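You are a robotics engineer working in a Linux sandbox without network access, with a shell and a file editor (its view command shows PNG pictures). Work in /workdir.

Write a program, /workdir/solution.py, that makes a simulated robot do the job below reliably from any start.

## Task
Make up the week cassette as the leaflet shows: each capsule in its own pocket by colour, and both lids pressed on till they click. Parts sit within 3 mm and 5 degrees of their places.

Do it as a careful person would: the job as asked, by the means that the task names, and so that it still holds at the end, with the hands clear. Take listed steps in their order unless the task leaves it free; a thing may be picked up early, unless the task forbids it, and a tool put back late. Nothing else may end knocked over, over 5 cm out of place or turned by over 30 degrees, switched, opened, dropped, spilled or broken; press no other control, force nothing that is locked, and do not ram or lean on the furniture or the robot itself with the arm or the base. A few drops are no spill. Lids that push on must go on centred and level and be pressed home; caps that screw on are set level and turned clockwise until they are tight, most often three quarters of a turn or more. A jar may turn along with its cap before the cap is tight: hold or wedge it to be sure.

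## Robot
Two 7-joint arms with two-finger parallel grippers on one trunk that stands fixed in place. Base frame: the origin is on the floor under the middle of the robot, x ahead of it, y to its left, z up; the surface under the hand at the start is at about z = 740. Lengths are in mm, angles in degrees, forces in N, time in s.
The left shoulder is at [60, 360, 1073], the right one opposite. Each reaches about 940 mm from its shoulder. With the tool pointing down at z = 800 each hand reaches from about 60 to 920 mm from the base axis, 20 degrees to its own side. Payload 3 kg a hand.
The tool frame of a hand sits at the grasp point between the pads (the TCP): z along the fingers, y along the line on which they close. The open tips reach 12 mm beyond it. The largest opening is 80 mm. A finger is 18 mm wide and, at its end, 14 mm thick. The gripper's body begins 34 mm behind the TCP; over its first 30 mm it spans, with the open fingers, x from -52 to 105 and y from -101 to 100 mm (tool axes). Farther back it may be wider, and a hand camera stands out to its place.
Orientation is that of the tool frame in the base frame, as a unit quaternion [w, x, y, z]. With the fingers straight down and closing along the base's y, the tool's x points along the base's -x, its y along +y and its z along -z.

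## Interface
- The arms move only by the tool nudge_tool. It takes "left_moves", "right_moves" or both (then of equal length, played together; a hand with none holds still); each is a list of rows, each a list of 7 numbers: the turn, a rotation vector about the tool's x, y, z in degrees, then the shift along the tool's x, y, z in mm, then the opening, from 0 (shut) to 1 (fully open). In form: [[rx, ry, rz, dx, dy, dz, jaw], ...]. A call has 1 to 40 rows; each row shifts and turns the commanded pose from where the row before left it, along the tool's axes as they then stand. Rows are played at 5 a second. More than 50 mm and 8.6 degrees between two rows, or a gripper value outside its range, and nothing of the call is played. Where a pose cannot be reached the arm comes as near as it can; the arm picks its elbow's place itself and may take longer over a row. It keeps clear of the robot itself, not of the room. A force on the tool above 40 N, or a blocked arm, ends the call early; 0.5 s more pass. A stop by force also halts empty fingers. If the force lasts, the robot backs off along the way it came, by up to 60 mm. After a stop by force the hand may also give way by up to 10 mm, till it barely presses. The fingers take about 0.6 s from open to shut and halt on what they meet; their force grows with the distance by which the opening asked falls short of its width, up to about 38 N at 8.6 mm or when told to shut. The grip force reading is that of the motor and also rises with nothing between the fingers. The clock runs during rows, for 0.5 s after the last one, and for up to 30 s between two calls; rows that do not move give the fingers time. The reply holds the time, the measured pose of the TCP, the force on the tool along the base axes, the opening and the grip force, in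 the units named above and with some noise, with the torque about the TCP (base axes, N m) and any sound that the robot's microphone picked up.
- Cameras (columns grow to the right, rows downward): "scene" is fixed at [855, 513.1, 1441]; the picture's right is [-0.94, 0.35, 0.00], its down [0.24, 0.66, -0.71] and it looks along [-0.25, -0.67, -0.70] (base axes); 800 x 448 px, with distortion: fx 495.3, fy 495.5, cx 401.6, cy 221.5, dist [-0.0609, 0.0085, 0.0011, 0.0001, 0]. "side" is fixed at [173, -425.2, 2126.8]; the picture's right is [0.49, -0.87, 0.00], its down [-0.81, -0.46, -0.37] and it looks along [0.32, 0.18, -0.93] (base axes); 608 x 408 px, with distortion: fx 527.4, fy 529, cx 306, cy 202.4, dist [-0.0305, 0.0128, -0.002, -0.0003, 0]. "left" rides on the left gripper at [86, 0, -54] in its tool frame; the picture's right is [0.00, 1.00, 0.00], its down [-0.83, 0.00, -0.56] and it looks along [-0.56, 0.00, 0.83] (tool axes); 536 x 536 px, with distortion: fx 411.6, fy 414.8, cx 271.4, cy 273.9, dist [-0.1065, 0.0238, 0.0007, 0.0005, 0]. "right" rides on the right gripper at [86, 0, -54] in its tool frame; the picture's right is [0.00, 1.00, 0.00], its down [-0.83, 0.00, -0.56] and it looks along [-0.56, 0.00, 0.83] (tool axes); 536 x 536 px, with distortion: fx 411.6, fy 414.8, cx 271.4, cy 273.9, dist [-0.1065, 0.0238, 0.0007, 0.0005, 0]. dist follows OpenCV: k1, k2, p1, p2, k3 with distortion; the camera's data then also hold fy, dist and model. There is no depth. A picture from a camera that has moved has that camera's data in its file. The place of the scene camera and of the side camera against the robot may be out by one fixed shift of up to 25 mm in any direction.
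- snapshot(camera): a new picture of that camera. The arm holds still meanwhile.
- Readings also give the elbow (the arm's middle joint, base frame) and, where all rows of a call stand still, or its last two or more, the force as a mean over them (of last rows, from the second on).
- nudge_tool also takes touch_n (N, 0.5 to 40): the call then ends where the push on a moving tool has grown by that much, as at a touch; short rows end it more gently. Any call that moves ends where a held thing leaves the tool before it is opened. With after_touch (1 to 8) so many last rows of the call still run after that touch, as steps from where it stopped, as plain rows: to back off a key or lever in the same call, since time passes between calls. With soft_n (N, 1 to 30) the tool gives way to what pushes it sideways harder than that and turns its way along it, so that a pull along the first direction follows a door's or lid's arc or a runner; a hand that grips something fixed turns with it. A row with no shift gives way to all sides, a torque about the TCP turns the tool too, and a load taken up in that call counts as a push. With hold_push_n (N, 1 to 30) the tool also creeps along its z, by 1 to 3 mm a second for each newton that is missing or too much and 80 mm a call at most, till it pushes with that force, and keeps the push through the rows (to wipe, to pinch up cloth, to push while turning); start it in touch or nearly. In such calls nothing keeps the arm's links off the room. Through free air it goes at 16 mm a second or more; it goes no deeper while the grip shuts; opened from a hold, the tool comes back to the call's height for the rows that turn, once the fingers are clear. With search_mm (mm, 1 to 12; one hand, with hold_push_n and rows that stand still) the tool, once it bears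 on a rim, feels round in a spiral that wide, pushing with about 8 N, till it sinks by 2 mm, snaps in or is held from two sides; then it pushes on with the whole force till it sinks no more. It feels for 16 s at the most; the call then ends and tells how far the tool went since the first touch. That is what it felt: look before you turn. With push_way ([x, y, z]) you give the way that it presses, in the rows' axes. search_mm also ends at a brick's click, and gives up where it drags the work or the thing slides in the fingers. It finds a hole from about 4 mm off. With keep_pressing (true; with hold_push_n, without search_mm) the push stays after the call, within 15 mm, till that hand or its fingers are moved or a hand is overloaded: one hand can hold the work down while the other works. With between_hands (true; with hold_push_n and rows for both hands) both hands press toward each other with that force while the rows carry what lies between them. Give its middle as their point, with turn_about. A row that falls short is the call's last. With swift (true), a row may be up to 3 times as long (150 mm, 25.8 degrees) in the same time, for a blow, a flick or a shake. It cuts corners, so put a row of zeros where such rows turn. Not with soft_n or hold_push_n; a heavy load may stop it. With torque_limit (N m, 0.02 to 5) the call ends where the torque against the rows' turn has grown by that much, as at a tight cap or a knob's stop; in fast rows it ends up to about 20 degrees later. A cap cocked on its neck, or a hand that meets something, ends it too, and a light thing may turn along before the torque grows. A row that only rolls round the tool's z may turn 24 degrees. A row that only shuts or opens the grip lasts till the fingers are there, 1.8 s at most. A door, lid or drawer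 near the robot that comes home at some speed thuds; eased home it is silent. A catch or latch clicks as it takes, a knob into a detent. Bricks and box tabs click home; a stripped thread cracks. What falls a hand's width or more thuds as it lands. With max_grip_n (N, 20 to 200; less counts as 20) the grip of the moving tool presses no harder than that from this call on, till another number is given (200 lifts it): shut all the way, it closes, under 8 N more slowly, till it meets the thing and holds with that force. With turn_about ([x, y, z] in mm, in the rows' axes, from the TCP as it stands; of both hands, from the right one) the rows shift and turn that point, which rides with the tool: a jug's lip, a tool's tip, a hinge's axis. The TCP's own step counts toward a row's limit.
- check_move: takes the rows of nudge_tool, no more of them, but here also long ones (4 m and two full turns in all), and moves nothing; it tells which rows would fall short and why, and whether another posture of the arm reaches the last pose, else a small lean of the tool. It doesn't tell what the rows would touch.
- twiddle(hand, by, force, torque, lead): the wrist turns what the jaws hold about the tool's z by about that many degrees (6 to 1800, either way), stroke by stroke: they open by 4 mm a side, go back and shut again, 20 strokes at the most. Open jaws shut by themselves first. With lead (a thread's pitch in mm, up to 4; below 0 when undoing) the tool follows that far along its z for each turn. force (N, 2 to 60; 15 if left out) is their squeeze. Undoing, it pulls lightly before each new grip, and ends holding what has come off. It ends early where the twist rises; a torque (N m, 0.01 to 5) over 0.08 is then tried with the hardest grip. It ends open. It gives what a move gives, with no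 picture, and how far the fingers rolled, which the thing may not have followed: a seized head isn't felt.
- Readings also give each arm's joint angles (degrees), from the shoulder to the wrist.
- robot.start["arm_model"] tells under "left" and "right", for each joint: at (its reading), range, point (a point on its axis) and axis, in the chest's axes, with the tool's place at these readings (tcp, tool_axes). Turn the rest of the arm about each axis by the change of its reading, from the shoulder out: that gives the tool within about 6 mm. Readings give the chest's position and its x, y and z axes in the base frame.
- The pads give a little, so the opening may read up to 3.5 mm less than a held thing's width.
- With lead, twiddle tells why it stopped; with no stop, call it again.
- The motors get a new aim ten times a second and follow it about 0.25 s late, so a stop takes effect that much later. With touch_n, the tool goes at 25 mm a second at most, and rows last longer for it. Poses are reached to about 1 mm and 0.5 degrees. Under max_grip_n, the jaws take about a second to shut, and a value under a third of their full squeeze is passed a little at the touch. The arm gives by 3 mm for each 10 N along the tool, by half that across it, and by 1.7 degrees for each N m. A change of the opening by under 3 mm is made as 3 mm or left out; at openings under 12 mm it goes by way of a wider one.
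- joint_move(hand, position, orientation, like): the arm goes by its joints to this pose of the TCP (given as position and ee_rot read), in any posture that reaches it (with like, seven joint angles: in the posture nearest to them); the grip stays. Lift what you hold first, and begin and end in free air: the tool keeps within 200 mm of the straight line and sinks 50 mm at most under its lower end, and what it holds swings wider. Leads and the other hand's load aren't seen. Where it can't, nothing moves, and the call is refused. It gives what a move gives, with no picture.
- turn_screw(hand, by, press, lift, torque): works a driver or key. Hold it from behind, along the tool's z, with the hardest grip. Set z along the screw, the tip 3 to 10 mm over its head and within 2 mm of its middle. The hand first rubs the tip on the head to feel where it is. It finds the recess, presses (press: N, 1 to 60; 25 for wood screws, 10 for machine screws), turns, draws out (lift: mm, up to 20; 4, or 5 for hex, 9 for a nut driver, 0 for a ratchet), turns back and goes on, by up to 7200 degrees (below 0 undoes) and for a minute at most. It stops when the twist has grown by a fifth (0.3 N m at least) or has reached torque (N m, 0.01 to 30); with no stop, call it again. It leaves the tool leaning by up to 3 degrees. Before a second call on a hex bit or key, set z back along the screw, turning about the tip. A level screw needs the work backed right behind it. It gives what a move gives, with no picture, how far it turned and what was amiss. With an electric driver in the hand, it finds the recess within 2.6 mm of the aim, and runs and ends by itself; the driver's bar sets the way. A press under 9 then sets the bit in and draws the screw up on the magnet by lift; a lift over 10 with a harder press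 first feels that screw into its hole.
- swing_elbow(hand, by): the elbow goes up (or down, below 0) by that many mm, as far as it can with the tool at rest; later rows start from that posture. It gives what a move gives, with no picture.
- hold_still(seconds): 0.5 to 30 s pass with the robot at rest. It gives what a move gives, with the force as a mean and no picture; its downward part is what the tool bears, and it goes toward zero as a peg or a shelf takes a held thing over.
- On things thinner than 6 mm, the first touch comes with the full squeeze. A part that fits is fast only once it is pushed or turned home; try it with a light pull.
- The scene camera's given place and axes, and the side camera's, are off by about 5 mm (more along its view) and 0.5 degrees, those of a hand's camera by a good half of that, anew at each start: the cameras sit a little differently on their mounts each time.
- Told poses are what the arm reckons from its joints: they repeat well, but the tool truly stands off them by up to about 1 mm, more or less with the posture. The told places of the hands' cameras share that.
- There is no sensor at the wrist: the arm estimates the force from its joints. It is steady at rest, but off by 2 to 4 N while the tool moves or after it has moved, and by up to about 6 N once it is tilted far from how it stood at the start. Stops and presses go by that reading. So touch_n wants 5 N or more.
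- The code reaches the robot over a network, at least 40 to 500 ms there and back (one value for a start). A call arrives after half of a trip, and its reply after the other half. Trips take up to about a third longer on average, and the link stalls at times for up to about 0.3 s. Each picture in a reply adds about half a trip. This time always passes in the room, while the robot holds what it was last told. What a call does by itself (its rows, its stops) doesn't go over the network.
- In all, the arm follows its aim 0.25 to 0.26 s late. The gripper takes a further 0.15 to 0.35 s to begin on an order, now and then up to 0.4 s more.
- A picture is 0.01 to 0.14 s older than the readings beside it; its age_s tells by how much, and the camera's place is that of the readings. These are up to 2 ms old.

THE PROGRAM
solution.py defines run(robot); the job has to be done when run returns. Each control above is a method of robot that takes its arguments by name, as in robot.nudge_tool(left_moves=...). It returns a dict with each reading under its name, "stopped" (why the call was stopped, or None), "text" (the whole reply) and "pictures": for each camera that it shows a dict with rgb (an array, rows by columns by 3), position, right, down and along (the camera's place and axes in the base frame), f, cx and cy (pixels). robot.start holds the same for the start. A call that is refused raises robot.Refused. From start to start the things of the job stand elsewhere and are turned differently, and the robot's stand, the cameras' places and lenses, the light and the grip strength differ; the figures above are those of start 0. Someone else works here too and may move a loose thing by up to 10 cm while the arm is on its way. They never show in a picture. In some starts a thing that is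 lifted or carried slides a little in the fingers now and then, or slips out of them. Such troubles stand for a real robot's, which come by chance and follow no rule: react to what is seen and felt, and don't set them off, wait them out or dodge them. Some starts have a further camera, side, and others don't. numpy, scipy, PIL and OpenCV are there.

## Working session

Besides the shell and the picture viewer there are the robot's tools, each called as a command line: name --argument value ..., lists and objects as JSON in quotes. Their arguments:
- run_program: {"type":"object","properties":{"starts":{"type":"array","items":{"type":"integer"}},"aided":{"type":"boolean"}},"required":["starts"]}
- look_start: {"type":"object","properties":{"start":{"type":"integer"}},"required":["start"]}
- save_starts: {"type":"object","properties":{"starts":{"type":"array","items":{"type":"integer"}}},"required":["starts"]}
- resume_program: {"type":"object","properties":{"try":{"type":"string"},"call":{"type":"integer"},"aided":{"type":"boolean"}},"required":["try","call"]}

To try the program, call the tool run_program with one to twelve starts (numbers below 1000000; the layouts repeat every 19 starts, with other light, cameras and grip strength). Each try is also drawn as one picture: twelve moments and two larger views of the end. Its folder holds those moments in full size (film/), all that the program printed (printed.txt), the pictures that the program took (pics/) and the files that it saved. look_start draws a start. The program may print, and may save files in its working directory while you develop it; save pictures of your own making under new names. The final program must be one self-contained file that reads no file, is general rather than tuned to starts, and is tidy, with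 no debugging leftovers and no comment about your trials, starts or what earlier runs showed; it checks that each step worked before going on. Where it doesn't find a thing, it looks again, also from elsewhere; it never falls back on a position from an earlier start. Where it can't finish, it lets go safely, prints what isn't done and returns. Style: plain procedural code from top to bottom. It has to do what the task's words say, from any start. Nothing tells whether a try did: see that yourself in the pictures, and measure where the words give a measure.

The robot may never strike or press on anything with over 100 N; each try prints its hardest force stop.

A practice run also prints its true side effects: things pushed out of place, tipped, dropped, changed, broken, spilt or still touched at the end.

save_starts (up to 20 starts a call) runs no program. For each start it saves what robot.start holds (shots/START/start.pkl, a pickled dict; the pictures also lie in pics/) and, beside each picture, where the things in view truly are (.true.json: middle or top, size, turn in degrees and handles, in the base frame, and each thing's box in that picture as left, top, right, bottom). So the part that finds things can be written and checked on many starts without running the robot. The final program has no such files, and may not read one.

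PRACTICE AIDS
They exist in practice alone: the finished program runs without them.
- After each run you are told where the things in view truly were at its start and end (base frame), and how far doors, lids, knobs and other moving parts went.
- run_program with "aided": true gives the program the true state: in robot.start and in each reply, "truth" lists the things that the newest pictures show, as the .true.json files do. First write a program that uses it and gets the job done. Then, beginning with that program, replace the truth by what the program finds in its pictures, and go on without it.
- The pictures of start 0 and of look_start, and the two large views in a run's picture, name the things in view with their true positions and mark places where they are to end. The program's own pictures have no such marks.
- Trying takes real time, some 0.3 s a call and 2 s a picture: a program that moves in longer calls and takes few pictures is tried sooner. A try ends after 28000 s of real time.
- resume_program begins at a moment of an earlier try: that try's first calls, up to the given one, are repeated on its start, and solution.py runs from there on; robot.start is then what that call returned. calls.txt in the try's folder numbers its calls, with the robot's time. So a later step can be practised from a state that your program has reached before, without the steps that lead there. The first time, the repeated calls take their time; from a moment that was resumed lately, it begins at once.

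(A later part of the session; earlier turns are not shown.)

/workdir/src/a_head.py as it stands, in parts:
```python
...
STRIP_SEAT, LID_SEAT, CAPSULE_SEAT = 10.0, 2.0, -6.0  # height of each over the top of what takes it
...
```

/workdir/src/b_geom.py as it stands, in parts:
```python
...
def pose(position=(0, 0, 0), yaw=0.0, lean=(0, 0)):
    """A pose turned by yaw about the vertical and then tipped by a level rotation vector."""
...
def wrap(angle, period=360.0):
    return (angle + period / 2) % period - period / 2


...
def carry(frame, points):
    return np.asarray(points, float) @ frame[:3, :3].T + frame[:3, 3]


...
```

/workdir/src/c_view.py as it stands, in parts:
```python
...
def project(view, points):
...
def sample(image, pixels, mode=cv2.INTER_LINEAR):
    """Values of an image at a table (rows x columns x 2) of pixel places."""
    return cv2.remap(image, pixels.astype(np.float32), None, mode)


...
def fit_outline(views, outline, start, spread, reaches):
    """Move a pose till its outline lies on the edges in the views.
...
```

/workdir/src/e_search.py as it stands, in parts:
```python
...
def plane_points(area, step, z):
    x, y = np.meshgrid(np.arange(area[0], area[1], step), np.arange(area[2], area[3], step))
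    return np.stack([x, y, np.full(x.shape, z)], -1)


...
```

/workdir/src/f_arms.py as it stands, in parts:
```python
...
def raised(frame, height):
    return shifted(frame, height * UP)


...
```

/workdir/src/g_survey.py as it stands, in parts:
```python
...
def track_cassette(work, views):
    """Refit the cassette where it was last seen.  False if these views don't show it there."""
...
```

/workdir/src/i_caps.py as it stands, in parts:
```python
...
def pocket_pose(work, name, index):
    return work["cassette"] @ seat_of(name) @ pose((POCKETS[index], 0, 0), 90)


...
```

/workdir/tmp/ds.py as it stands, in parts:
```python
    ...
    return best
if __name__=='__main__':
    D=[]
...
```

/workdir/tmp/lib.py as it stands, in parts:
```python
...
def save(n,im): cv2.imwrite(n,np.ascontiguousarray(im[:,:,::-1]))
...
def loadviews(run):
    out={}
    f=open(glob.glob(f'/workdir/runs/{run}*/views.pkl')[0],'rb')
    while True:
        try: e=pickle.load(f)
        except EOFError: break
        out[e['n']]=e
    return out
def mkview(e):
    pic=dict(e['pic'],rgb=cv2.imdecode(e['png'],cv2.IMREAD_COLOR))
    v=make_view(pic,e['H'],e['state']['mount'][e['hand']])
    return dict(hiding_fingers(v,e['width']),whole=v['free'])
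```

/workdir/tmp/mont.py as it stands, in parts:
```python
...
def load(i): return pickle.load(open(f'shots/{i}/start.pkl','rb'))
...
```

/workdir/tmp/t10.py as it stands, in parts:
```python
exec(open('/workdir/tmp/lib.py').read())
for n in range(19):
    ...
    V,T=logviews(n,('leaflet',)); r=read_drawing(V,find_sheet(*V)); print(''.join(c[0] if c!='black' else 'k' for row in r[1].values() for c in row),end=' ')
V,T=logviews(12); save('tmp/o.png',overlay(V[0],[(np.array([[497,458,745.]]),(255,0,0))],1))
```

```bash
cd /workdir && for n in 0 1 5 9 14 18; do echo "--- $n"; grep -E "SHALLOW|not there|stopped|off goal|lowered|sits|pressed|under lid|again|width|^tab" runs/008_start$n/log.txt | grep -v "touch (" | cut -c1-150 | sed 's/   #[0-9]* //g' | uniq -c | head -30; done
```

```text
--- 0
      1 tab [1.02 0.38 0.31]
      1 lowered (-0.6 -0.4 7.9 y0.1 l-0.2,-0.1) [-1.6, 0.3, 1.1] None
      1 lowered (-2.0 -0.3 0.7 y-0.0 l-0.1,-0.1) [-0.9, 1.0, 0.4] None
      1 sits (-0.1 0.2 -0.3 y-0.0 l0.1,0.5) 0.89
      1 tab [-0.34  0.12  0.14]
      1 lowered (0.2 -0.4 0.2 y-0.1 l-0.1,-0.1) [-0.7, 1.6, 1.0] None
      1 sits (0.2 -0.1 0.6 y-0.4 l0.4,-0.1) 0.87
      1   SHALLOW -0.20840670079714985
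      1   SHALLOW -0.17266427372603632
      1   SHALLOW -0.1705957064449649
      1   SHALLOW -0.20629315513181157
      1   SHALLOW -0.19276124684179197
      1 off goal right (553.3 100.1 831.3 y133.1 l0.0,0.0) (557.0 99.5 828.6 y132.8 l-0.1,0.2) [17.3, 45.1, 29.5, 95.6, -28.5, 47.1, -73.4]
      1   SHALLOW -0.1828795517729077
      1   SHALLOW -0.1780722230685342
      1   SHALLOW 1.4000527168394457
      1   SHALLOW -0.20395305899708094
      1   SHALLOW -0.18101968177827532
--- 1
      1 tab [0.87 0.24 0.14]
      1 lowered (0.1 0.5 0.4 y0.1 l0.0,-0.0) [-1.4, -1.5, 1.2] None
      1 sits (0.3 -0.1 -0.4 y-0.2 l-0.2,-0.3) 0.95
      1 tab [-0.41  0.06  0.05]
      1 lowered (0.6 0.8 -0.1 y0.1 l0.1,0.0) [0.1, -0.4, 4.2] None
      1 sits (-1.9 0.8 2.5 y0.3 l0.0,1.1) 0.82
      1 tab [-0.37 -0.39  0.17]
      1 lowered (-0.1 -1.0 8.2 y-0.1 l-0.2,0.1) [-0.2, -0.6, 0.2] None
      1 lowered (-1.8 -0.6 8.1 y0.0 l-0.1,0.2) [-0.4, -1.2, -0.2] None
      1 lowered (1.8 -0.5 8.1 y0.0 l-0.2,0.1) [-0.5, -1.6, -0.6] None
      1 lowered (0.8 1.1 3.7 y0.0 l-0.0,0.3) [-1.3, -0.5, 0.2] None
      1 lowered (0.3 -1.9 3.8 y0.0 l-0.1,0.3) [-0.5, -1.5, -0.7] None
      1 lowered (0.2 0.2 8.0 y0.2 l0.1,-0.1) [-1.4, -1.0, -0.7] None
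      1 lowered (-1.6 0.1 8.0 y0.1 l0.2,-0.2) [-2.3, -1.3, 0.4] None
      1 lowered (2.2 0.4 0.5 y-0.2 l0.1,0.0) [-0.4, -0.4, 0.9] None
      1 sits (1.1 0.0 -0.8 y-0.4 l-0.3,-0.3) 0.95
      1 strip under lid (-0.3 -0.2 0.0 y-0.5 l-0.0,-0.0) 0.96
      1 pressed 7 (0.7 0.3 1.8 y0.1 l-0.1,-0.1) [-1.4, -2.1, 1.3] None
      1 pressed 18 (0.2 0.3 1.6 y0.1 l-0.1,-0.2) [-1.6, -1.4, 1.7] None
      1 pressed 28 (-0.5 0.3 -1.5 y-0.2 l-0.0,0.0) [-1.4, -1.7, -0.7] snap
      1 strip under lid (0.2 0.0 -0.0 y-0.1 l0.0,0.0) 0.93
      1 pressed 7 (-0.6 -0.1 1.2 y0.4 l-0.2,0.0) [-1.1, -1.5, 1.2] None
      1 pressed 18 (-0.6 -0.3 1.0 y0.4 l-0.2,-0.1) [-1.1, -1.9, 0.5] None
      1 pressed 28 (-0.8 0.2 -2.5 y0.4 l-0.2,0.0) [-0.6, -0.9, 1.7] snap
--- 5
      1 tab [0.94 0.29 0.2 ]
      1 lowered (0.1 -0.0 4.4 y0.3 l-0.4,0.0) [-1.4, -1.1, 0.0] None
      1 lowered (-2.8 -0.0 4.9 y0.3 l-0.4,0.0) [-0.7, -0.7, 1.0] None
      1 lowered (1.1 0.2 0.3 y0.4 l-0.4,-0.2) [-2.2, -0.2, 4.6] None
      1 sits (-0.2 -0.1 -0.1 y-0.0 l-0.1,-0.7) 0.93
      1 tab [-0.38  0.11  0.08]
      1 lowered (-0.4 0.2 7.2 y0.2 l-0.1,-0.2) [-0.2, -0.7, -1.3] None
      1 lowered (-1.6 0.1 6.8 y-0.1 l-0.1,0.3) [-0.5, -0.5, -1.6] None
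      1 lowered (1.4 0.0 -0.2 y-0.1 l-0.3,-0.2) [-0.7, -1.9, 3.9] None
      1 sits (0.3 -0.2 -0.7 y-0.1 l-0.0,-0.6) 0.91
      1 stopped left in row 5 (left hand): the held thing left the tool; the commanded pose is now the measured one (725.6 200.3 796.8 y-59.9 l0.1,0.1)
      1 off goal left (654.2 -69.5 800.4 y-13.2 l0.0,0.0) (725.6 200.3 796.8 y-59.9 l0.1,0.1) [4.3, 45.6, 10.5, 93.6, -11.3, 41.9, -39.8]
      1 capsule not there (564.5 103.6 744.7 y-0.4 l0.0,-0.0)
      1 strip under lid (-0.2 -0.1 0.0 y-0.0 l0.0,-0.0) 0.99
      1 pressed 7 (0.1 0.2 1.7 y0.2 l0.1,0.2) [-0.9, -0.4, 0.8] None
      1 pressed 18 (0.8 0.4 0.1 y0.1 l0.3,-0.0) [-0.5, 0.2, -0.5] snap
      1 strip under lid (-0.3 -0.2 0.1 y-0.0 l-0.0,-0.0) 0.92
      1 pressed 7 (1.1 1.0 1.2 y-0.3 l-0.2,-0.3) [-0.2, -0.5, -0.5] None
      1 pressed 18 (1.0 0.8 1.1 y-0.2 l-0.1,0.1) [0.9, -0.5, -0.7] None
      1 pressed 28 (2.0 1.1 -2.8 y-0.2 l-0.0,-0.2) [-1.1, -1.0, 1.6] snap
--- 9
      1 tab [1.09 0.49 0.38]
      1 lowered (-0.8 -0.3 -0.3 y0.1 l0.0,-0.3) [-0.3, -1.2, 3.6] None
      1 sits (-1.1 0.5 -1.3 y-0.2 l0.1,1.0) 0.95
      1 tab [-0.26  0.23  0.26]
      1 lowered (-0.0 -0.3 -0.8 y0.0 l-0.2,-0.1) [0.9, -1.9, 6.0] None
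      1 sits (-1.7 -0.3 -2.3 y-0.1 l0.2,1.0) 0.96
      1 tab [-0.27  0.33  0.31]
      1 lowered (-0.3 -0.3 -1.0 y0.1 l-0.1,-0.3) [2.4, -1.5, 3.8] None
      1 sits (-1.2 -0.3 -1.6 y0.0 l-0.0,0.8) 0.96
      1 stopped left in row 3 (left hand): the held thing left the tool; the commanded pose is now the measured one (719.1 103.3 796.3 y-78.0 l-1.8,-5.5)
      1 off goal left (585.3 -221.7 804.3 y-106.9 l-4.4,-4.0) (719.1 103.3 796.3 y-78.0 l-1.8,-5.5) [15.3, 46.8, 6.7, 92.7, -8.7, 35.3, -51.4]
      1 capsule not there (668.8 152.3 748.7 y143.8 l-0.0,-0.0)
      1 stopped left in row 2 (left hand): the force on the tool passed its limit at 40 N (the readings are from after the stop); the commanded pose is now th
      1 strip under lid (0.1 -0.2 0.1 y0.2 l-0.0,0.0) 0.91
      1 pressed 7 (-0.0 -0.8 0.7 y0.4 l0.1,-0.3) [3.8, -1.2, 1.0] None
      1 pressed 18 (0.3 -1.3 0.6 y0.4 l0.0,-0.2) [3.3, -1.2, 3.2] None
      1 pressed 28 (0.1 -1.5 -3.5 y0.2 l-0.1,-0.1) [1.0, -1.6, 4.1] snap
      1 strip under lid (0.0 -0.2 0.1 y0.1 l0.0,-0.0) 0.9
      1 pressed 7 (-0.5 -0.1 -2.9 y0.1 l-0.2,-0.2) [2.2, -0.3, 1.3] None
      1 pressed 18 (-0.6 -0.5 -4.3 y0.1 l0.3,-0.2) [1.6, -0.3, 1.4] snap
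--- 14
      1 tab [0.96 0.36 0.33]
      1 lowered (1.0 0.7 2.0 y0.2 l0.0,-0.0) [0.9, -1.5, 6.3] None
      1 sits (0.4 -0.1 -0.3 y-0.1 l-0.2,-0.1) 0.97
      1 tab [-0.31  0.19  0.16]
      1 lowered (0.1 0.2 7.6 y0.1 l-0.1,0.0) [0.7, -1.1, 0.2] None
      1 lowered (-1.5 0.1 7.1 y0.1 l-0.1,0.0) [0.9, -1.8, 0.5] None
      1 lowered (2.3 -0.2 4.2 y-0.1 l0.1,0.2) [0.9, -0.8, 0.6] None
      1 lowered (-0.2 1.3 3.9 y0.0 l0.1,0.2) [1.1, -1.6, 0.8] None
      1 lowered (-0.2 -0.9 4.0 y0.0 l0.1,0.2) [1.6, -0.6, 0.7] None
      1 lowered (0.5 0.3 7.3 y-0.0 l-0.2,-0.1) [1.1, -1.0, 1.0] None
      1 lowered (-1.3 -0.5 6.2 y-0.0 l-0.1,-0.0) [0.5, -1.2, 0.1] None
      1 lowered (2.0 0.6 0.1 y-0.1 l-0.2,0.1) [0.3, -1.6, 1.9] None
      1 sits (0.1 -0.3 -0.4 y-0.1 l-0.1,0.1) 1.0
      1 off goal left (782.6 115.9 827.3 y38.6 l0.0,0.0) (784.8 118.5 824.3 y39.0 l0.2,0.3) [18.8, 57.4, -0.5, 65.9, 0.3, 57.1, 57.4]
      1 strip under lid (0.1 -0.2 0.1 y-0.1 l-0.0,-0.0) 0.87
      1 pressed 7 (0.2 -0.5 2.0 y-0.0 l0.1,0.3) [1.7, -0.3, 0.7] None
      1 pressed 18 (0.4 -0.6 0.4 y-0.0 l-0.0,0.5) [0.3, -0.6, 0.6] snap
      1 strip under lid (-0.1 -0.2 0.1 y-0.1 l-0.0,-0.0) 0.99
      1 pressed 7 (-0.1 -0.5 1.8 y0.1 l-0.1,0.5) [0.8, 0.3, 1.5] None
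      1 pressed 18 (0.1 -0.6 0.8 y0.1 l0.1,0.3) [0.8, -0.3, 0.9] snap
--- 18
      1 tab [0.98 1.12 0.32]
      1 lowered (-0.6 0.1 -0.5 y-0.4 l-0.2,0.2) [0.6, -2.4, 5.4] None
      1 sits (1.7 -0.2 2.0 y-0.3 l0.2,-0.6) 0.92
      1 tab [-0.3   0.14  0.16]
      1 lowered (0.0 0.1 0.4 y-0.1 l0.0,-0.1) [-2.4, -1.6, 0.6] None
      1 sits (-2.4 0.6 2.7 y0.2 l-0.4,1.0) 0.97
      1 tab [-0.34  0.17  0.18]
      1 lowered (-0.4 -0.1 -0.9 y0.2 l-0.3,-0.1) [-2.5, -1.2, 3.0] None
      1 sits (-1.6 0.3 2.2 y-0.3 l-0.5,1.1) 0.89
      1 tab [-0.29 -0.26  0.27]
      1 lowered (0.2 -0.3 0.2 y0.2 l-0.1,-0.2) [-1.2, 0.1, 0.2] None
      1 sits (1.1 -0.3 2.2 y-0.1 l0.7,-0.9) 0.97
      1 off goal right (680.1 30.0 827.3 y159.8 l0.0,0.0) (682.9 28.3 824.9 y159.5 l-0.1,0.1) [13.2, 54.1, 25.5, 77.7, -25.5, 54.1, -114.9]
      1 strip under lid (0.8 0.0 0.0 y0.0 l-0.0,0.0) 0.86
      1 pressed 7 (0.6 -0.0 0.4 y-0.1 l-0.0,-0.3) [-1.5, 0.1, 0.1] None
      1 pressed 18 (0.8 0.4 -0.7 y-0.1 l0.0,0.1) [-1.8, -0.6, 0.9] snap
      1 strip under lid (-0.4 0.0 0.0 y0.3 l-0.0,-0.0) 0.88
      1 pressed 7 (0.4 0.1 -0.1 y-0.1 l-0.0,-0.2) [-1.3, 1.1, 1.2] None
      1 pressed 18 (0.2 0.4 -1.2 y-0.1 l0.1,-0.3) [-1.6, -0.4, 0.5] snap
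```

View /workdir/runs/008_start14/film.png

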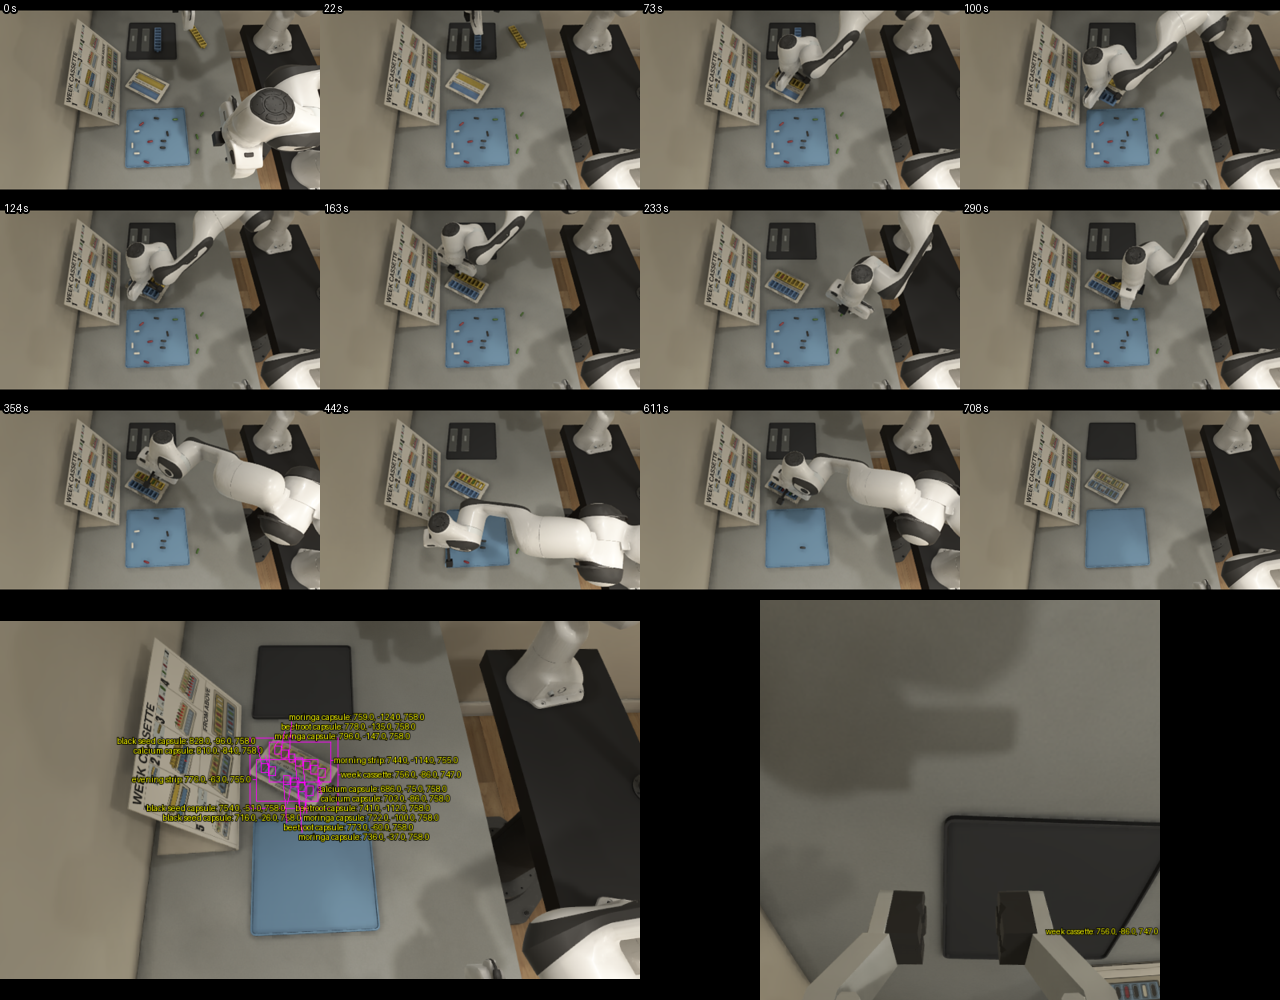

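```bash
cd /workdir && grep -n -B9 -A10 "at 40 N" runs/008_start9/log.txt | cut -c1-260; echo; grep -n -B5 -A6 "left the tool" runs/008_start9/log.txt runs/008_start5/log.txt -h | cut -c1-200; echo; grep -h "  pocket" runs/008_start*/log.txt | awk '{print}' | sed 's/.*\] \[.*\] \([a-zA-Z]*\) (\(.*\) -6.0 y\([-0-9.]*\) .*) \([0-9.]*\) R.*yaw \(.*\)\]/\1 \3 \4 \5/' | awk '($2>2.5||$2<-2.5||$4>2||$4<-2){printf "%s | ",$0}'
```

```text
165-   #93    #94 capsule right green (567.9 -37.5 749.7 y171.8 l0.0,0.2) 1.0 T[568 -39 749 y173 t30]
166-  grasp (0.0 -0.0 8.6 y-90.0 l0.0,0.2) open 34.2 depth 3.8
167-settle 0.37 0.39
168-  held (-0.2 0.5 -11.3 y90.2 l0.7,-0.1) 0
169-   #95    #96 capsule right green (568.0 -37.4 749.4 y-8.4 l0.0,0.1) 1.0 T[568 -39 749 y173 t30]
170-  grasp (-0.0 -0.0 8.6 y90.0 l0.0,-0.1) open 34.2 depth 3.8
171-  held (0.6 0.3 -11.4 y-89.8 l0.6,-0.3) 0
172-   #97    #98 capsule left green (567.9 -41.6 750.3 y-8.1 l0.0,0.3) 1.0 T[568 -39 749 y173 t30]
173-  grasp (-0.0 -0.0 8.4 y-90.0 l0.0,-0.3) open 34.2 depth 4.0
174:stopped left in row 2 (left hand): the force on the tool passed its limit at 40 N (the readings are from after the stop); the commanded pose is now the measured one (567.7 -42.3 760.5 y-97.9 l0.0,0.0)
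175-  held (-0.8 -0.9 -10.2 y89.8 l-0.6,-0.2) 24.4
176-   #99    #100 capsule right green (570.0 -17.3 749.5 y10.4 l-0.2,1.1) 1.0 T[569 -18 749 y-169 t30]
177-  grasp (-0.2 -0.0 8.6 y0.0 l0.0,-1.1) open 18.4 depth 3.8
178-  held (0.2 0.5 -8.7 y0.2 l-0.2,1.4) 8.9
179-   #101 cassette (615.4 -264.8 755.5 y-91.9 l-0.2,-0.2) 0.86 0.56 T[615 -265 747 y-92 t0]
180-  in hand (-0.4 0.0 -8.5 y-0.5 l-0.2,-0.6) 0.98
181-   #102 cassette (615.4 -264.7 755.3 y-91.9 l-0.1,-0.3) 0.94 0.82 T[615 -265 747 y-92 t0]
182-  pocket evening 5 [71. 94. 40.] [100. 117. 130.] green (-0.0 -0.4 -6.0 y-0.5 l0.0,0.4) 0.98 R[-0.9 -1.3 z758 yaw 0]
183-=== pocket evening 6 775.5
184-   #103    #104 capsule left black (628.3 215.0 745.6 y-2.1 l0.0,0.5) 0.76 T[627 256 745 y0 t61]

107-  pocket evening 0 [52. 46. 37.] [103. 122. 136.] black (-0.0 -0.4 -6.0 y-0.4 l0.0,0.3) 1.0 R[-0.4 -1.0 z758 yaw 0]
108-=== pocket evening 1 436.4
109-   #61    #62 capsule left white (753.0 191.7 750.5 y34.8 l-1.0,1.4) 1.0 T[753 193 749 y37 t0]
110-  grasp (0.7 -2.8 10.1 y-105.1 l-4.5,-5.7) open 33.7 depth 2.7
111-  held (-2.6 -2.7 -9.6 y105.0 l-6.7,2.9) 24.2
112:stopped left in row 3 (left hand): the held thing left the tool; the commanded pose is now the measured one (719.1 103.3 796.3 y-78.0 l-1.8,-5.5)
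113-off goal left (585.3 -221.7 804.3 y-106.9 l-4.4,-4.0) (719.1 103.3 796.3 y-78.0 l-1.8,-5.5) [15.3, 46.8, 6.7, 92.7, -8.7, 35.3, -51.4]
114-   #63    #64    #65    #66    #67 capsule left white (705.0 148.7 749.6 y163.3 l-1.2,-4.1) 1.0 T[704 150 749 y-17 t180]
115-  grasp (-0.6 0.0 8.5 y-180.0 l-0.0,-4.3) open 18.4 depth 3.9
116-  held (-0.6 -0.2 -9.7 y179.7 l0.1,-4.1) 8.9
117-   #68 cassette (613.3 -266.7 755.2 y-91.8 l0.1,-0.0) 0.95 0.62 T[615 -265 747 y-92 t0]
118-  in hand (0.1 -0.1 -9.6 y-0.8 l0.1,-3.9) 0.92
--
103-=== pocket evening 1 386.0
104-   #54    #55 capsule left white (762.5 346.7 749.7 y22.4 l-0.7,1.6) 1.0 T[762 345 749 y-156 t0]
105-  grasp (-1.0 -2.9 8.6 y-105.0 l0.1,-1.8) open 33.7 depth 3.8
106-settle 0.91 0.47
107-  held (-3.5 0.2 -8.9 y105.1 l-1.4,-0.9) 24.3
108:stopped left in row 5 (left hand): the held thing left the tool; the commanded pose is now the measured one (725.6 200.3 796.8 y-59.9 l0.1,0.1)
109-off goal left (654.2 -69.5 800.4 y-13.2 l0.0,0.0) (725.6 200.3 796.8 y-59.9 l0.1,0.1) [4.3, 45.6, 10.5, 93.6, -11.3, 41.9, -39.8]
110-   #56    #57    #58    #59    #60    #61    #62    #63    #64 parts (694.2 -38.7 754.5 y1.7 l-0.1,-0.0) mat (716.2 226.0 748.4 y0.1 l-0.0,-0.0) (826.3 -292.5 751.7 y94.0 l-0.1,-0.1) (754.1 -297.9
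111-capsules gre[594 187] bla[686 251] bla[686 200] whi[741 234] red[747 201] bla[703  82]
112-   #65    #66 capsule left white (739.9 233.5 749.2 y33.0 l2.0,-3.2) 1.0 T[739 234 749 y-148 t107]
113-  grasp (0.6 -0.0 8.6 y-0.0 l0.1,3.8) open 18.4 depth 3.8
114-  held (-0.0 0.1 -9.2 y0.1 l-0.1,-3.8) 8.6

green 0.2 0.98 -3 | green -1.0 0.98 -3 |   pocket evening 0 [53. 52. 46.] [117. 137. 154.] black (0.1 0.4 -6.0 y-2.9 l-0.0,-0.6) 0.85 R[] | green -6.8 0.88 0 | black -3.2 0.88 -1 | black -7.4 0.9 -1 |   pocket evening 6 [38. 36. 33.] [ 87. 109. 134.] black (-0.4 0.4 -6.0 y-0.3 l0.0,0.4) 0.95 R[] | green 7.1 0.82 1 | red 5.7 0.88 -1 | green 4.7 0.85 -2 | white 4.4 0.85 -3 | black -2.0 0.92 -6 |   pocket evening 2 [50. 45. 40.] [ 87. 104. 119.] black (-1.9 0.7 -6.0 y0.5 l0.0,0.5) 1.0 R[] | black 2.2 1.0 3 | green 5.5 0.88 -1 | white -4.4 0.72 -2 |   pocket evening 2 [52. 49. 41.] [106. 129. 145.] black (-1.4 0.0 -6.0 y1.2 l0.0,0.4) 0.98 R[] | green 4.5 0.8 -3 | black 0.6 1.0 3 | red -1.4 0.98 -3 | white -4.8 0.88 -7 | black 2.8 0.92 3 | red 3.9 0.9 -3 | black 1.4 1.0 5 |   pocket evening 6 [33. 31. 28.] [ 77.  94. 110.] black (0.2 -1.2 -6.0 y-1.6 l-0.0,-0.2) 0.98 R[] |   pocket evening 2 [49. 44. 35.] [101. 119. 132.] black (0.3 -0.2 -6.0 y3.6 l-0.0,0.3) 0.95 R[] | red -5.1 0.78 0 | 
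```

```bash
cd /workdir && cat > tmp/pk.py <<'EOF'
exec(open('/workdir/tmp/lib.py').read())
import re
def pocket_data(runs):
    D=[]
    for run in runs:
        E=loadviews(run); d=glob.glob(f'/workdir/runs/{run}*')[0]; f=d+'/log.txt' if os.path.exists(d+'/log.txt') else d+'/printed.txt'
        last=None
        for l in open(f):
            m=re.findall(r'#(\d+)',l)
            if m: last=int(m[-1])
            m=re.match(r'  pocket (\w+) (\d)',l)
            if m:
                e=E[last]; v=mkview(e); work=dict(e['state']); track_cassette(work,[v]); P=pocket_pose(work,m[1],int(m[2]))
                c=[t for t in e['truth'] if 'capsule' in t['name'] and np.linalg.norm(np.array(t['centre'][:2])-P[:2,3])<11]
                s=[t for t in e['truth'] if 'cassette' in t['name'] or 'strip' in t['name'] and t['centre'][2]==755]
                if c and s: D.append(dict(run=run,n=last,v=v,P=P,name=m[1],index=int(m[2]),t=c[0],yaw=np.mean([wrap(c[0]['yaw']-k['yaw']-90,180) for k in s])))
    return D
LOG=lambda *a,**k:None
if __name__=='__main__':
    D=pocket_data(['007']+['008_start%d'%n for n in (0,'1/',5,9,14,18)]) if 0 else pocket_data(['007_start3','008_start0','008_start1/','008_start5','008_start9','008_start14','008_start18'])
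    pickle.dump(D,open('tmp/pk.pkl','wb')); print(len(D),np.round(sorted(d['yaw'] for d in D)))
    S=sorted(D,key=lambda d:-abs(d['yaw']))[:10]+D[14::4][:20]; ims=[]
    for d in S:
        P=plane_points((-11,11,-19,19),.125,CAPSULE_SEAT)[...,[1,0,2]]
        im=sample(d['v']['rgb'],project(d['v'],carry(d['P'],P)),cv2.INTER_CUBIC); im=(255*(im.clip(0,255)/im.max())**.7).astype(np.uint8).copy()
        cv2.putText(im,'%.0f'%d['yaw'],(2,18),0,.7,(255,255,255),2); ims.append(im)
    save('tmp/o.png',np.vstack([np.hstack(ims[i:i+10]) for i in (0,10,20)]))
EOF
sed -i "s#f=open(glob.glob(f'/workdir/runs/{run}\*/views.pkl')\[0\],'rb')#f=open(sorted(glob.glob(f'/workdir/runs/{run}*/views.pkl')+glob.glob(f'/workdir/runs/{run}/views.pkl'),key=len)[0],'rb')#" tmp/lib.py
sed -i "s#d=glob.glob(f'/workdir/runs/{run}\*')\[0\]#d='/workdir/runs/'+run#; s#'008_start1/'#'008_start1'#" tmp/pk.py; python3 tmp/pk.py
```

```text
89 [-7. -6. -3. -3. -3. -3. -3. -3. -2. -2. -2. -2. -1. -1. -1. -1. -1. -1. -1. -1. -1. -1. -1. -1. -1. -1. -1. -1. -0. -0. -0. -0. -0. -0. -0. -0.  0.  0.  0.  0.  0.  0.
  0.  0.  0.  0.  0.  0.  0.  0.  0.  0.  0.  0.  0.  0.  0.  0.  0.  0.  0.  0.  0.  0.  0.  0.  0.  0.  0.  1.  1.  1.  1.  1.  1.  1.  1.  1.  1.  1.  1.  2.  3.  3.
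  3.  3.  3.  5.  7.]Traceback (most recent call last):
  File "/workdir/tmp/pk.py", line 27, in <module>
    save('tmp/o.png',np.vstack([np.hstack(ims[i:i+10]) for i in (0,10,20)]))
                     ~~~~~~~~~^^^^^^^^^^^^^^^^^^^^^^^^^^^^^^^^^^^^^^^^^^^^^
    return _nx.concatenate(arrs, 0, dtype=dtype, casting=casting)
           ~~~~~~~~~~~~~~~^^^^^^^^^^^^^^^^^^^^^^^^^^^^^^^^^^^^^^^
ValueError: all the input array dimensions except for the concatenation axis must match exactly, but along dimension 1, the array at index 0 has size 1760 and the array at index 2 has size 1584
```

View /workdir/tmp/o.png

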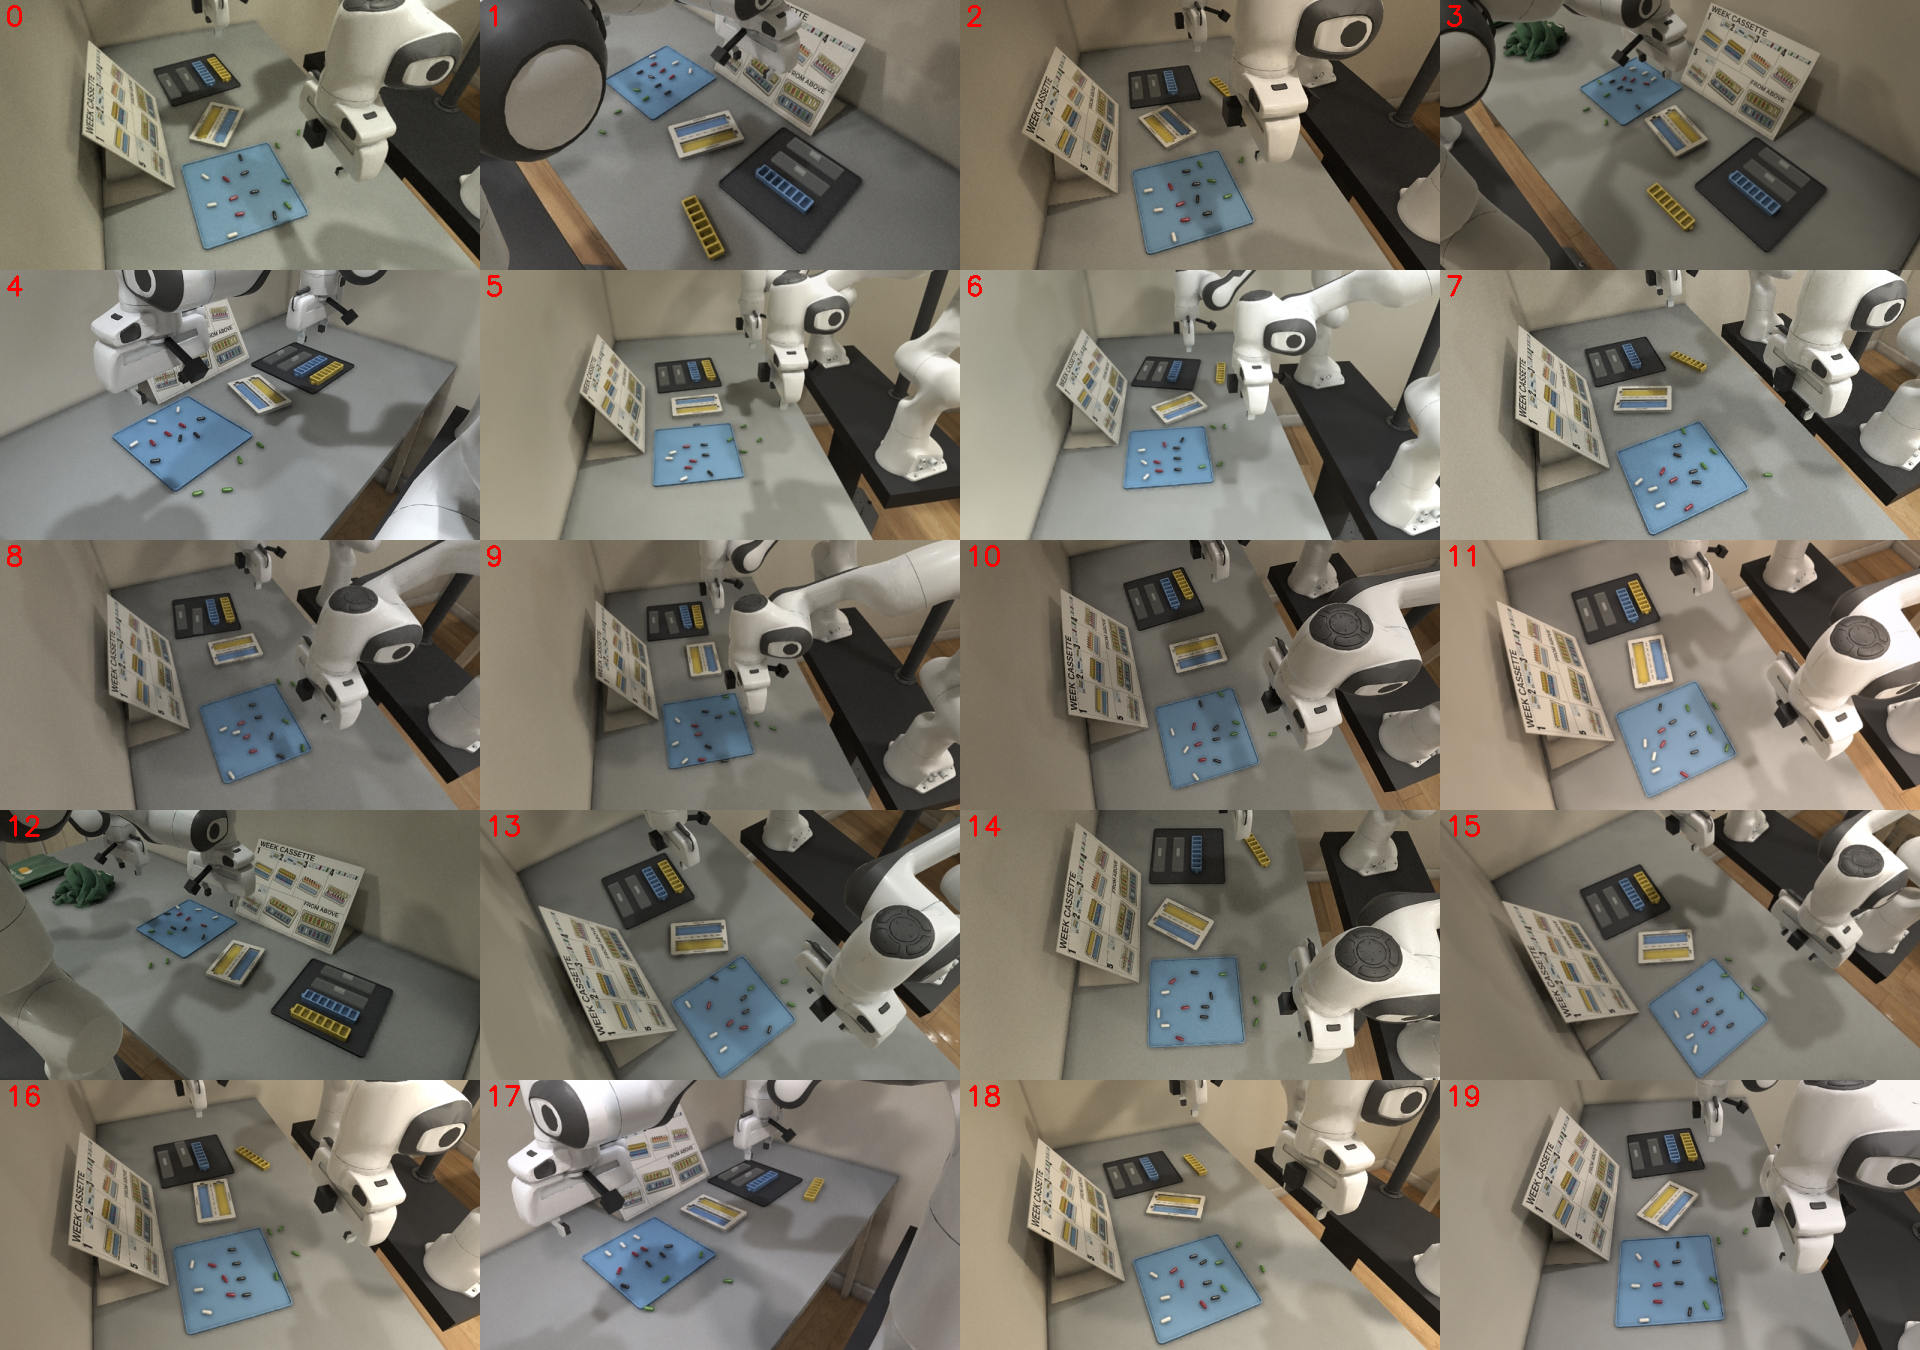

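```bash
cd /workdir && sed -i 's/D\[14::4\]\[:20\]/D[9::4][:20]/' tmp/pk.py && python3 tmp/pk.py > /dev/null && echo ok
```

```text
ok
```

View /workdir/tmp/o.png

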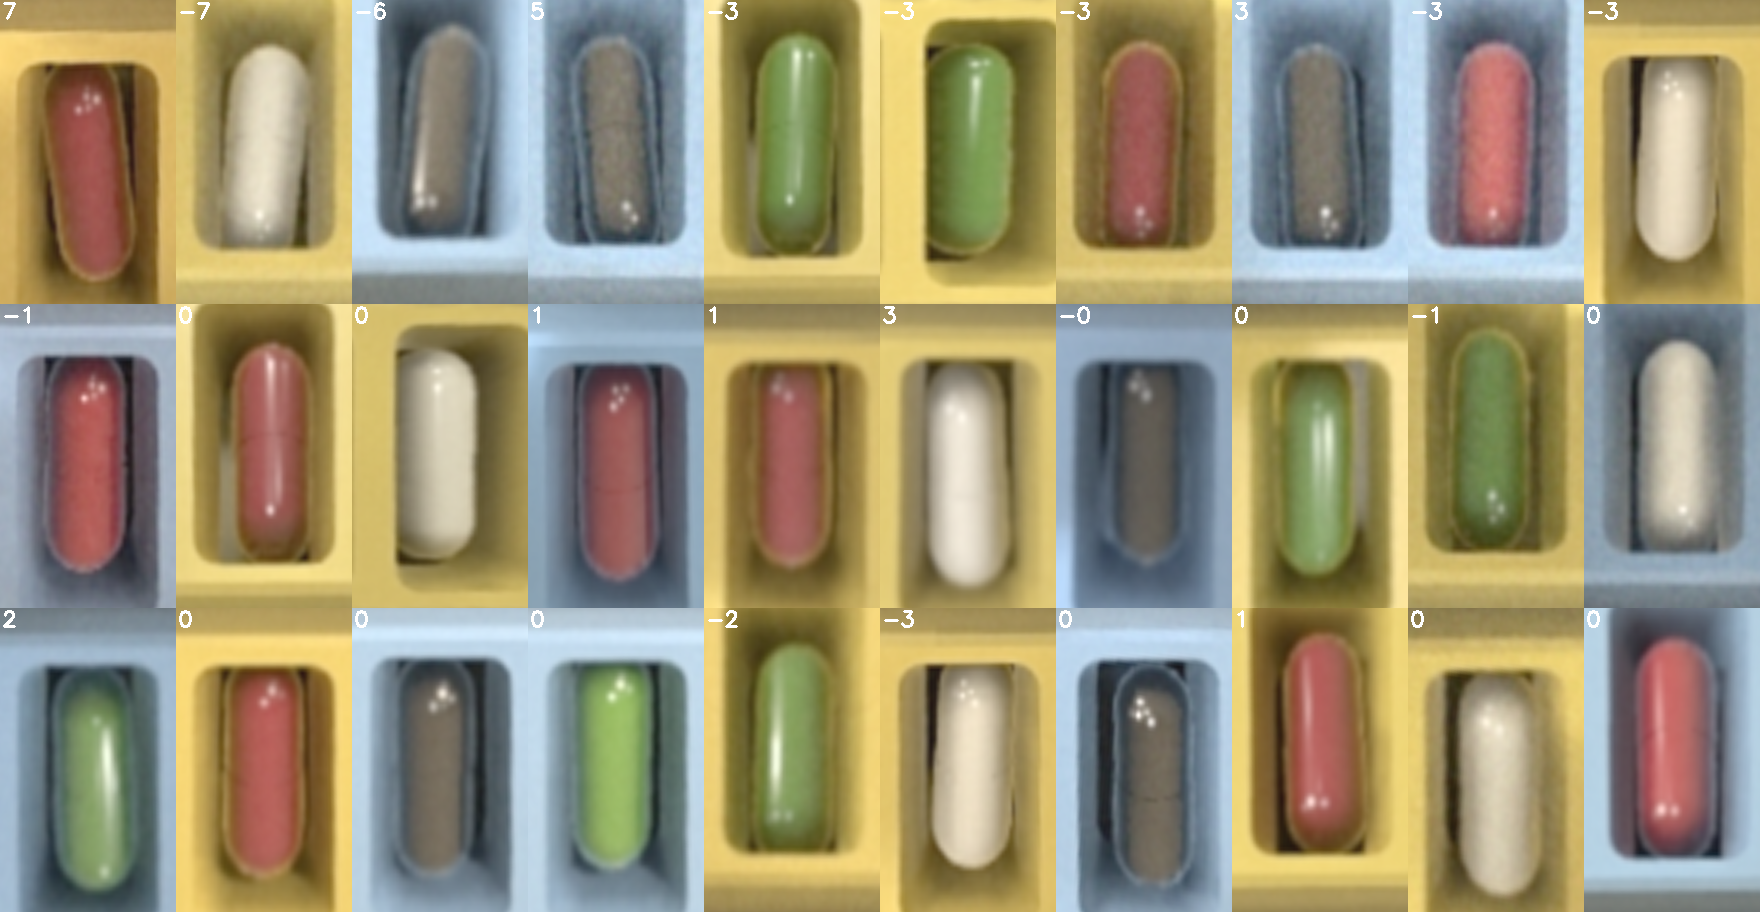

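```bash
cd /workdir && cat > tmp/t11.py <<'EOF'
exec(open('/workdir/tmp/lib.py').read())
D=pickle.load(open('tmp/pk.pkl','rb'))
def skew(view,frame,hx,hy,d,soft):
    patch=plane_points((-hx,hx+.1,-hy,hy+.1),.25,0); yaws=np.arange(-10,10.1,.5); e=[]
    for yaw in yaws:
        im=np.log(sample(view['rgb'],project(view,carry(frame@pose(yaw=yaw),patch)),cv2.INTER_CUBIC).clip(1))
        g=im[d:]-im[:-d]; g=g/(np.linalg.norm(g,axis=2,keepdims=True)+soft)
        e.append(np.sum(g.mean(axis=1)**2*np.hanning(len(g)+2)[1:-1,None]**.3))
    return yaws[np.argmax(e)]
for d in D:
    f,s,_=fit_outline([d['v']],capsule_outline,raised(d['P'],CAPSULE_SEAT),(2,1,.1,.01,.01,.01),(3,1.5,1)); d['f']=f
Y=np.array([d['yaw'] for d in D])
for P in [(6.5,5,2,.1),(6.5,5.5,2,.1),(7.5,5,2,.1),(7.5,5.5,2,.1),(7.5,5,2,.3),(7.5,5,2,.03),(7.5,4.5,2,.1),(7.5,5,4,.1),(5.5,5,2,.1),(8.5,5.5,2,.1)]:
    e=np.array([skew(d['v'],d['f'],*P) for d in D]); r=e-Y
    print(P,'rms %.2f'%r.std(),np.sort(r)[[0,1,2,-3,-2,-1]],[(round(y),x) for y,x in zip(Y,e.tolist()) if abs(y)>3.4])
EOF
python3 tmp/t11.py
```

```text
(6.5, 5, 2, 0.1) rms 0.95 [-2.67 -2.67 -1.67  1.5   2.    2.5 ] [(7, 6.5), (-7, -4.5), (5, 4.5), (-6, -6.0)]
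(6.5, 5.5, 2, 0.1) rms 0.88 [-2.17 -2.17 -1.5   2.    2.    2.5 ] [(7, 6.5), (-7, -4.5), (5, 4.5), (-6, -6.0)]
(7.5, 5, 2, 0.1) rms 0.98 [-2.67 -2.67 -1.67  2.    2.5   3.5 ] [(7, 6.5), (-7, -3.5), (5, 4.5), (-6, -5.5)]
(7.5, 5.5, 2, 0.1) rms 0.87 [-2.67 -2.17 -1.17  1.5   2.    3.5 ] [(7, 6.5), (-7, -3.5), (5, 4.5), (-6, -6.0)]
(7.5, 5, 2, 0.3) rms 1.21 [-3.17 -2.67 -1.17  2.5   3.5   7.  ] [(7, 6.5), (-7, -3.5), (5, 4.5), (-6, -5.5)]
(7.5, 5, 2, 0.03) rms 0.87 [-3.17 -2.67 -1.67  1.5   1.5   2.  ] [(7, 6.5), (-7, -6.0), (5, 4.5), (-6, -5.5)]
(7.5, 4.5, 2, 0.1) rms 0.91 [-3.17 -2.67 -1.67  2.    2.    2.  ] [(7, 6.0), (-7, -6.0), (5, 4.5), (-6, -5.5)]
(7.5, 5, 4, 0.1) rms 1.00 [-3.   -2.67 -2.67  2.    2.5   3.  ] [(7, 6.5), (-7, -4.0), (5, 4.5), (-6, -5.5)]
(5.5, 5, 2, 0.1) rms 1.06 [-3.   -2.67 -2.17  2.5   2.5   3.  ] [(7, 6.0), (-7, -4.5), (5, 5.0), (-6, -6.0)]
(8.5, 5.5, 2, 0.1) rms 0.83 [-2.17 -2.17 -1.17  1.5   2.5   3.5 ] [(7, 6.5), (-7, -3.5), (5, 4.5), (-6, -6.0)]
```

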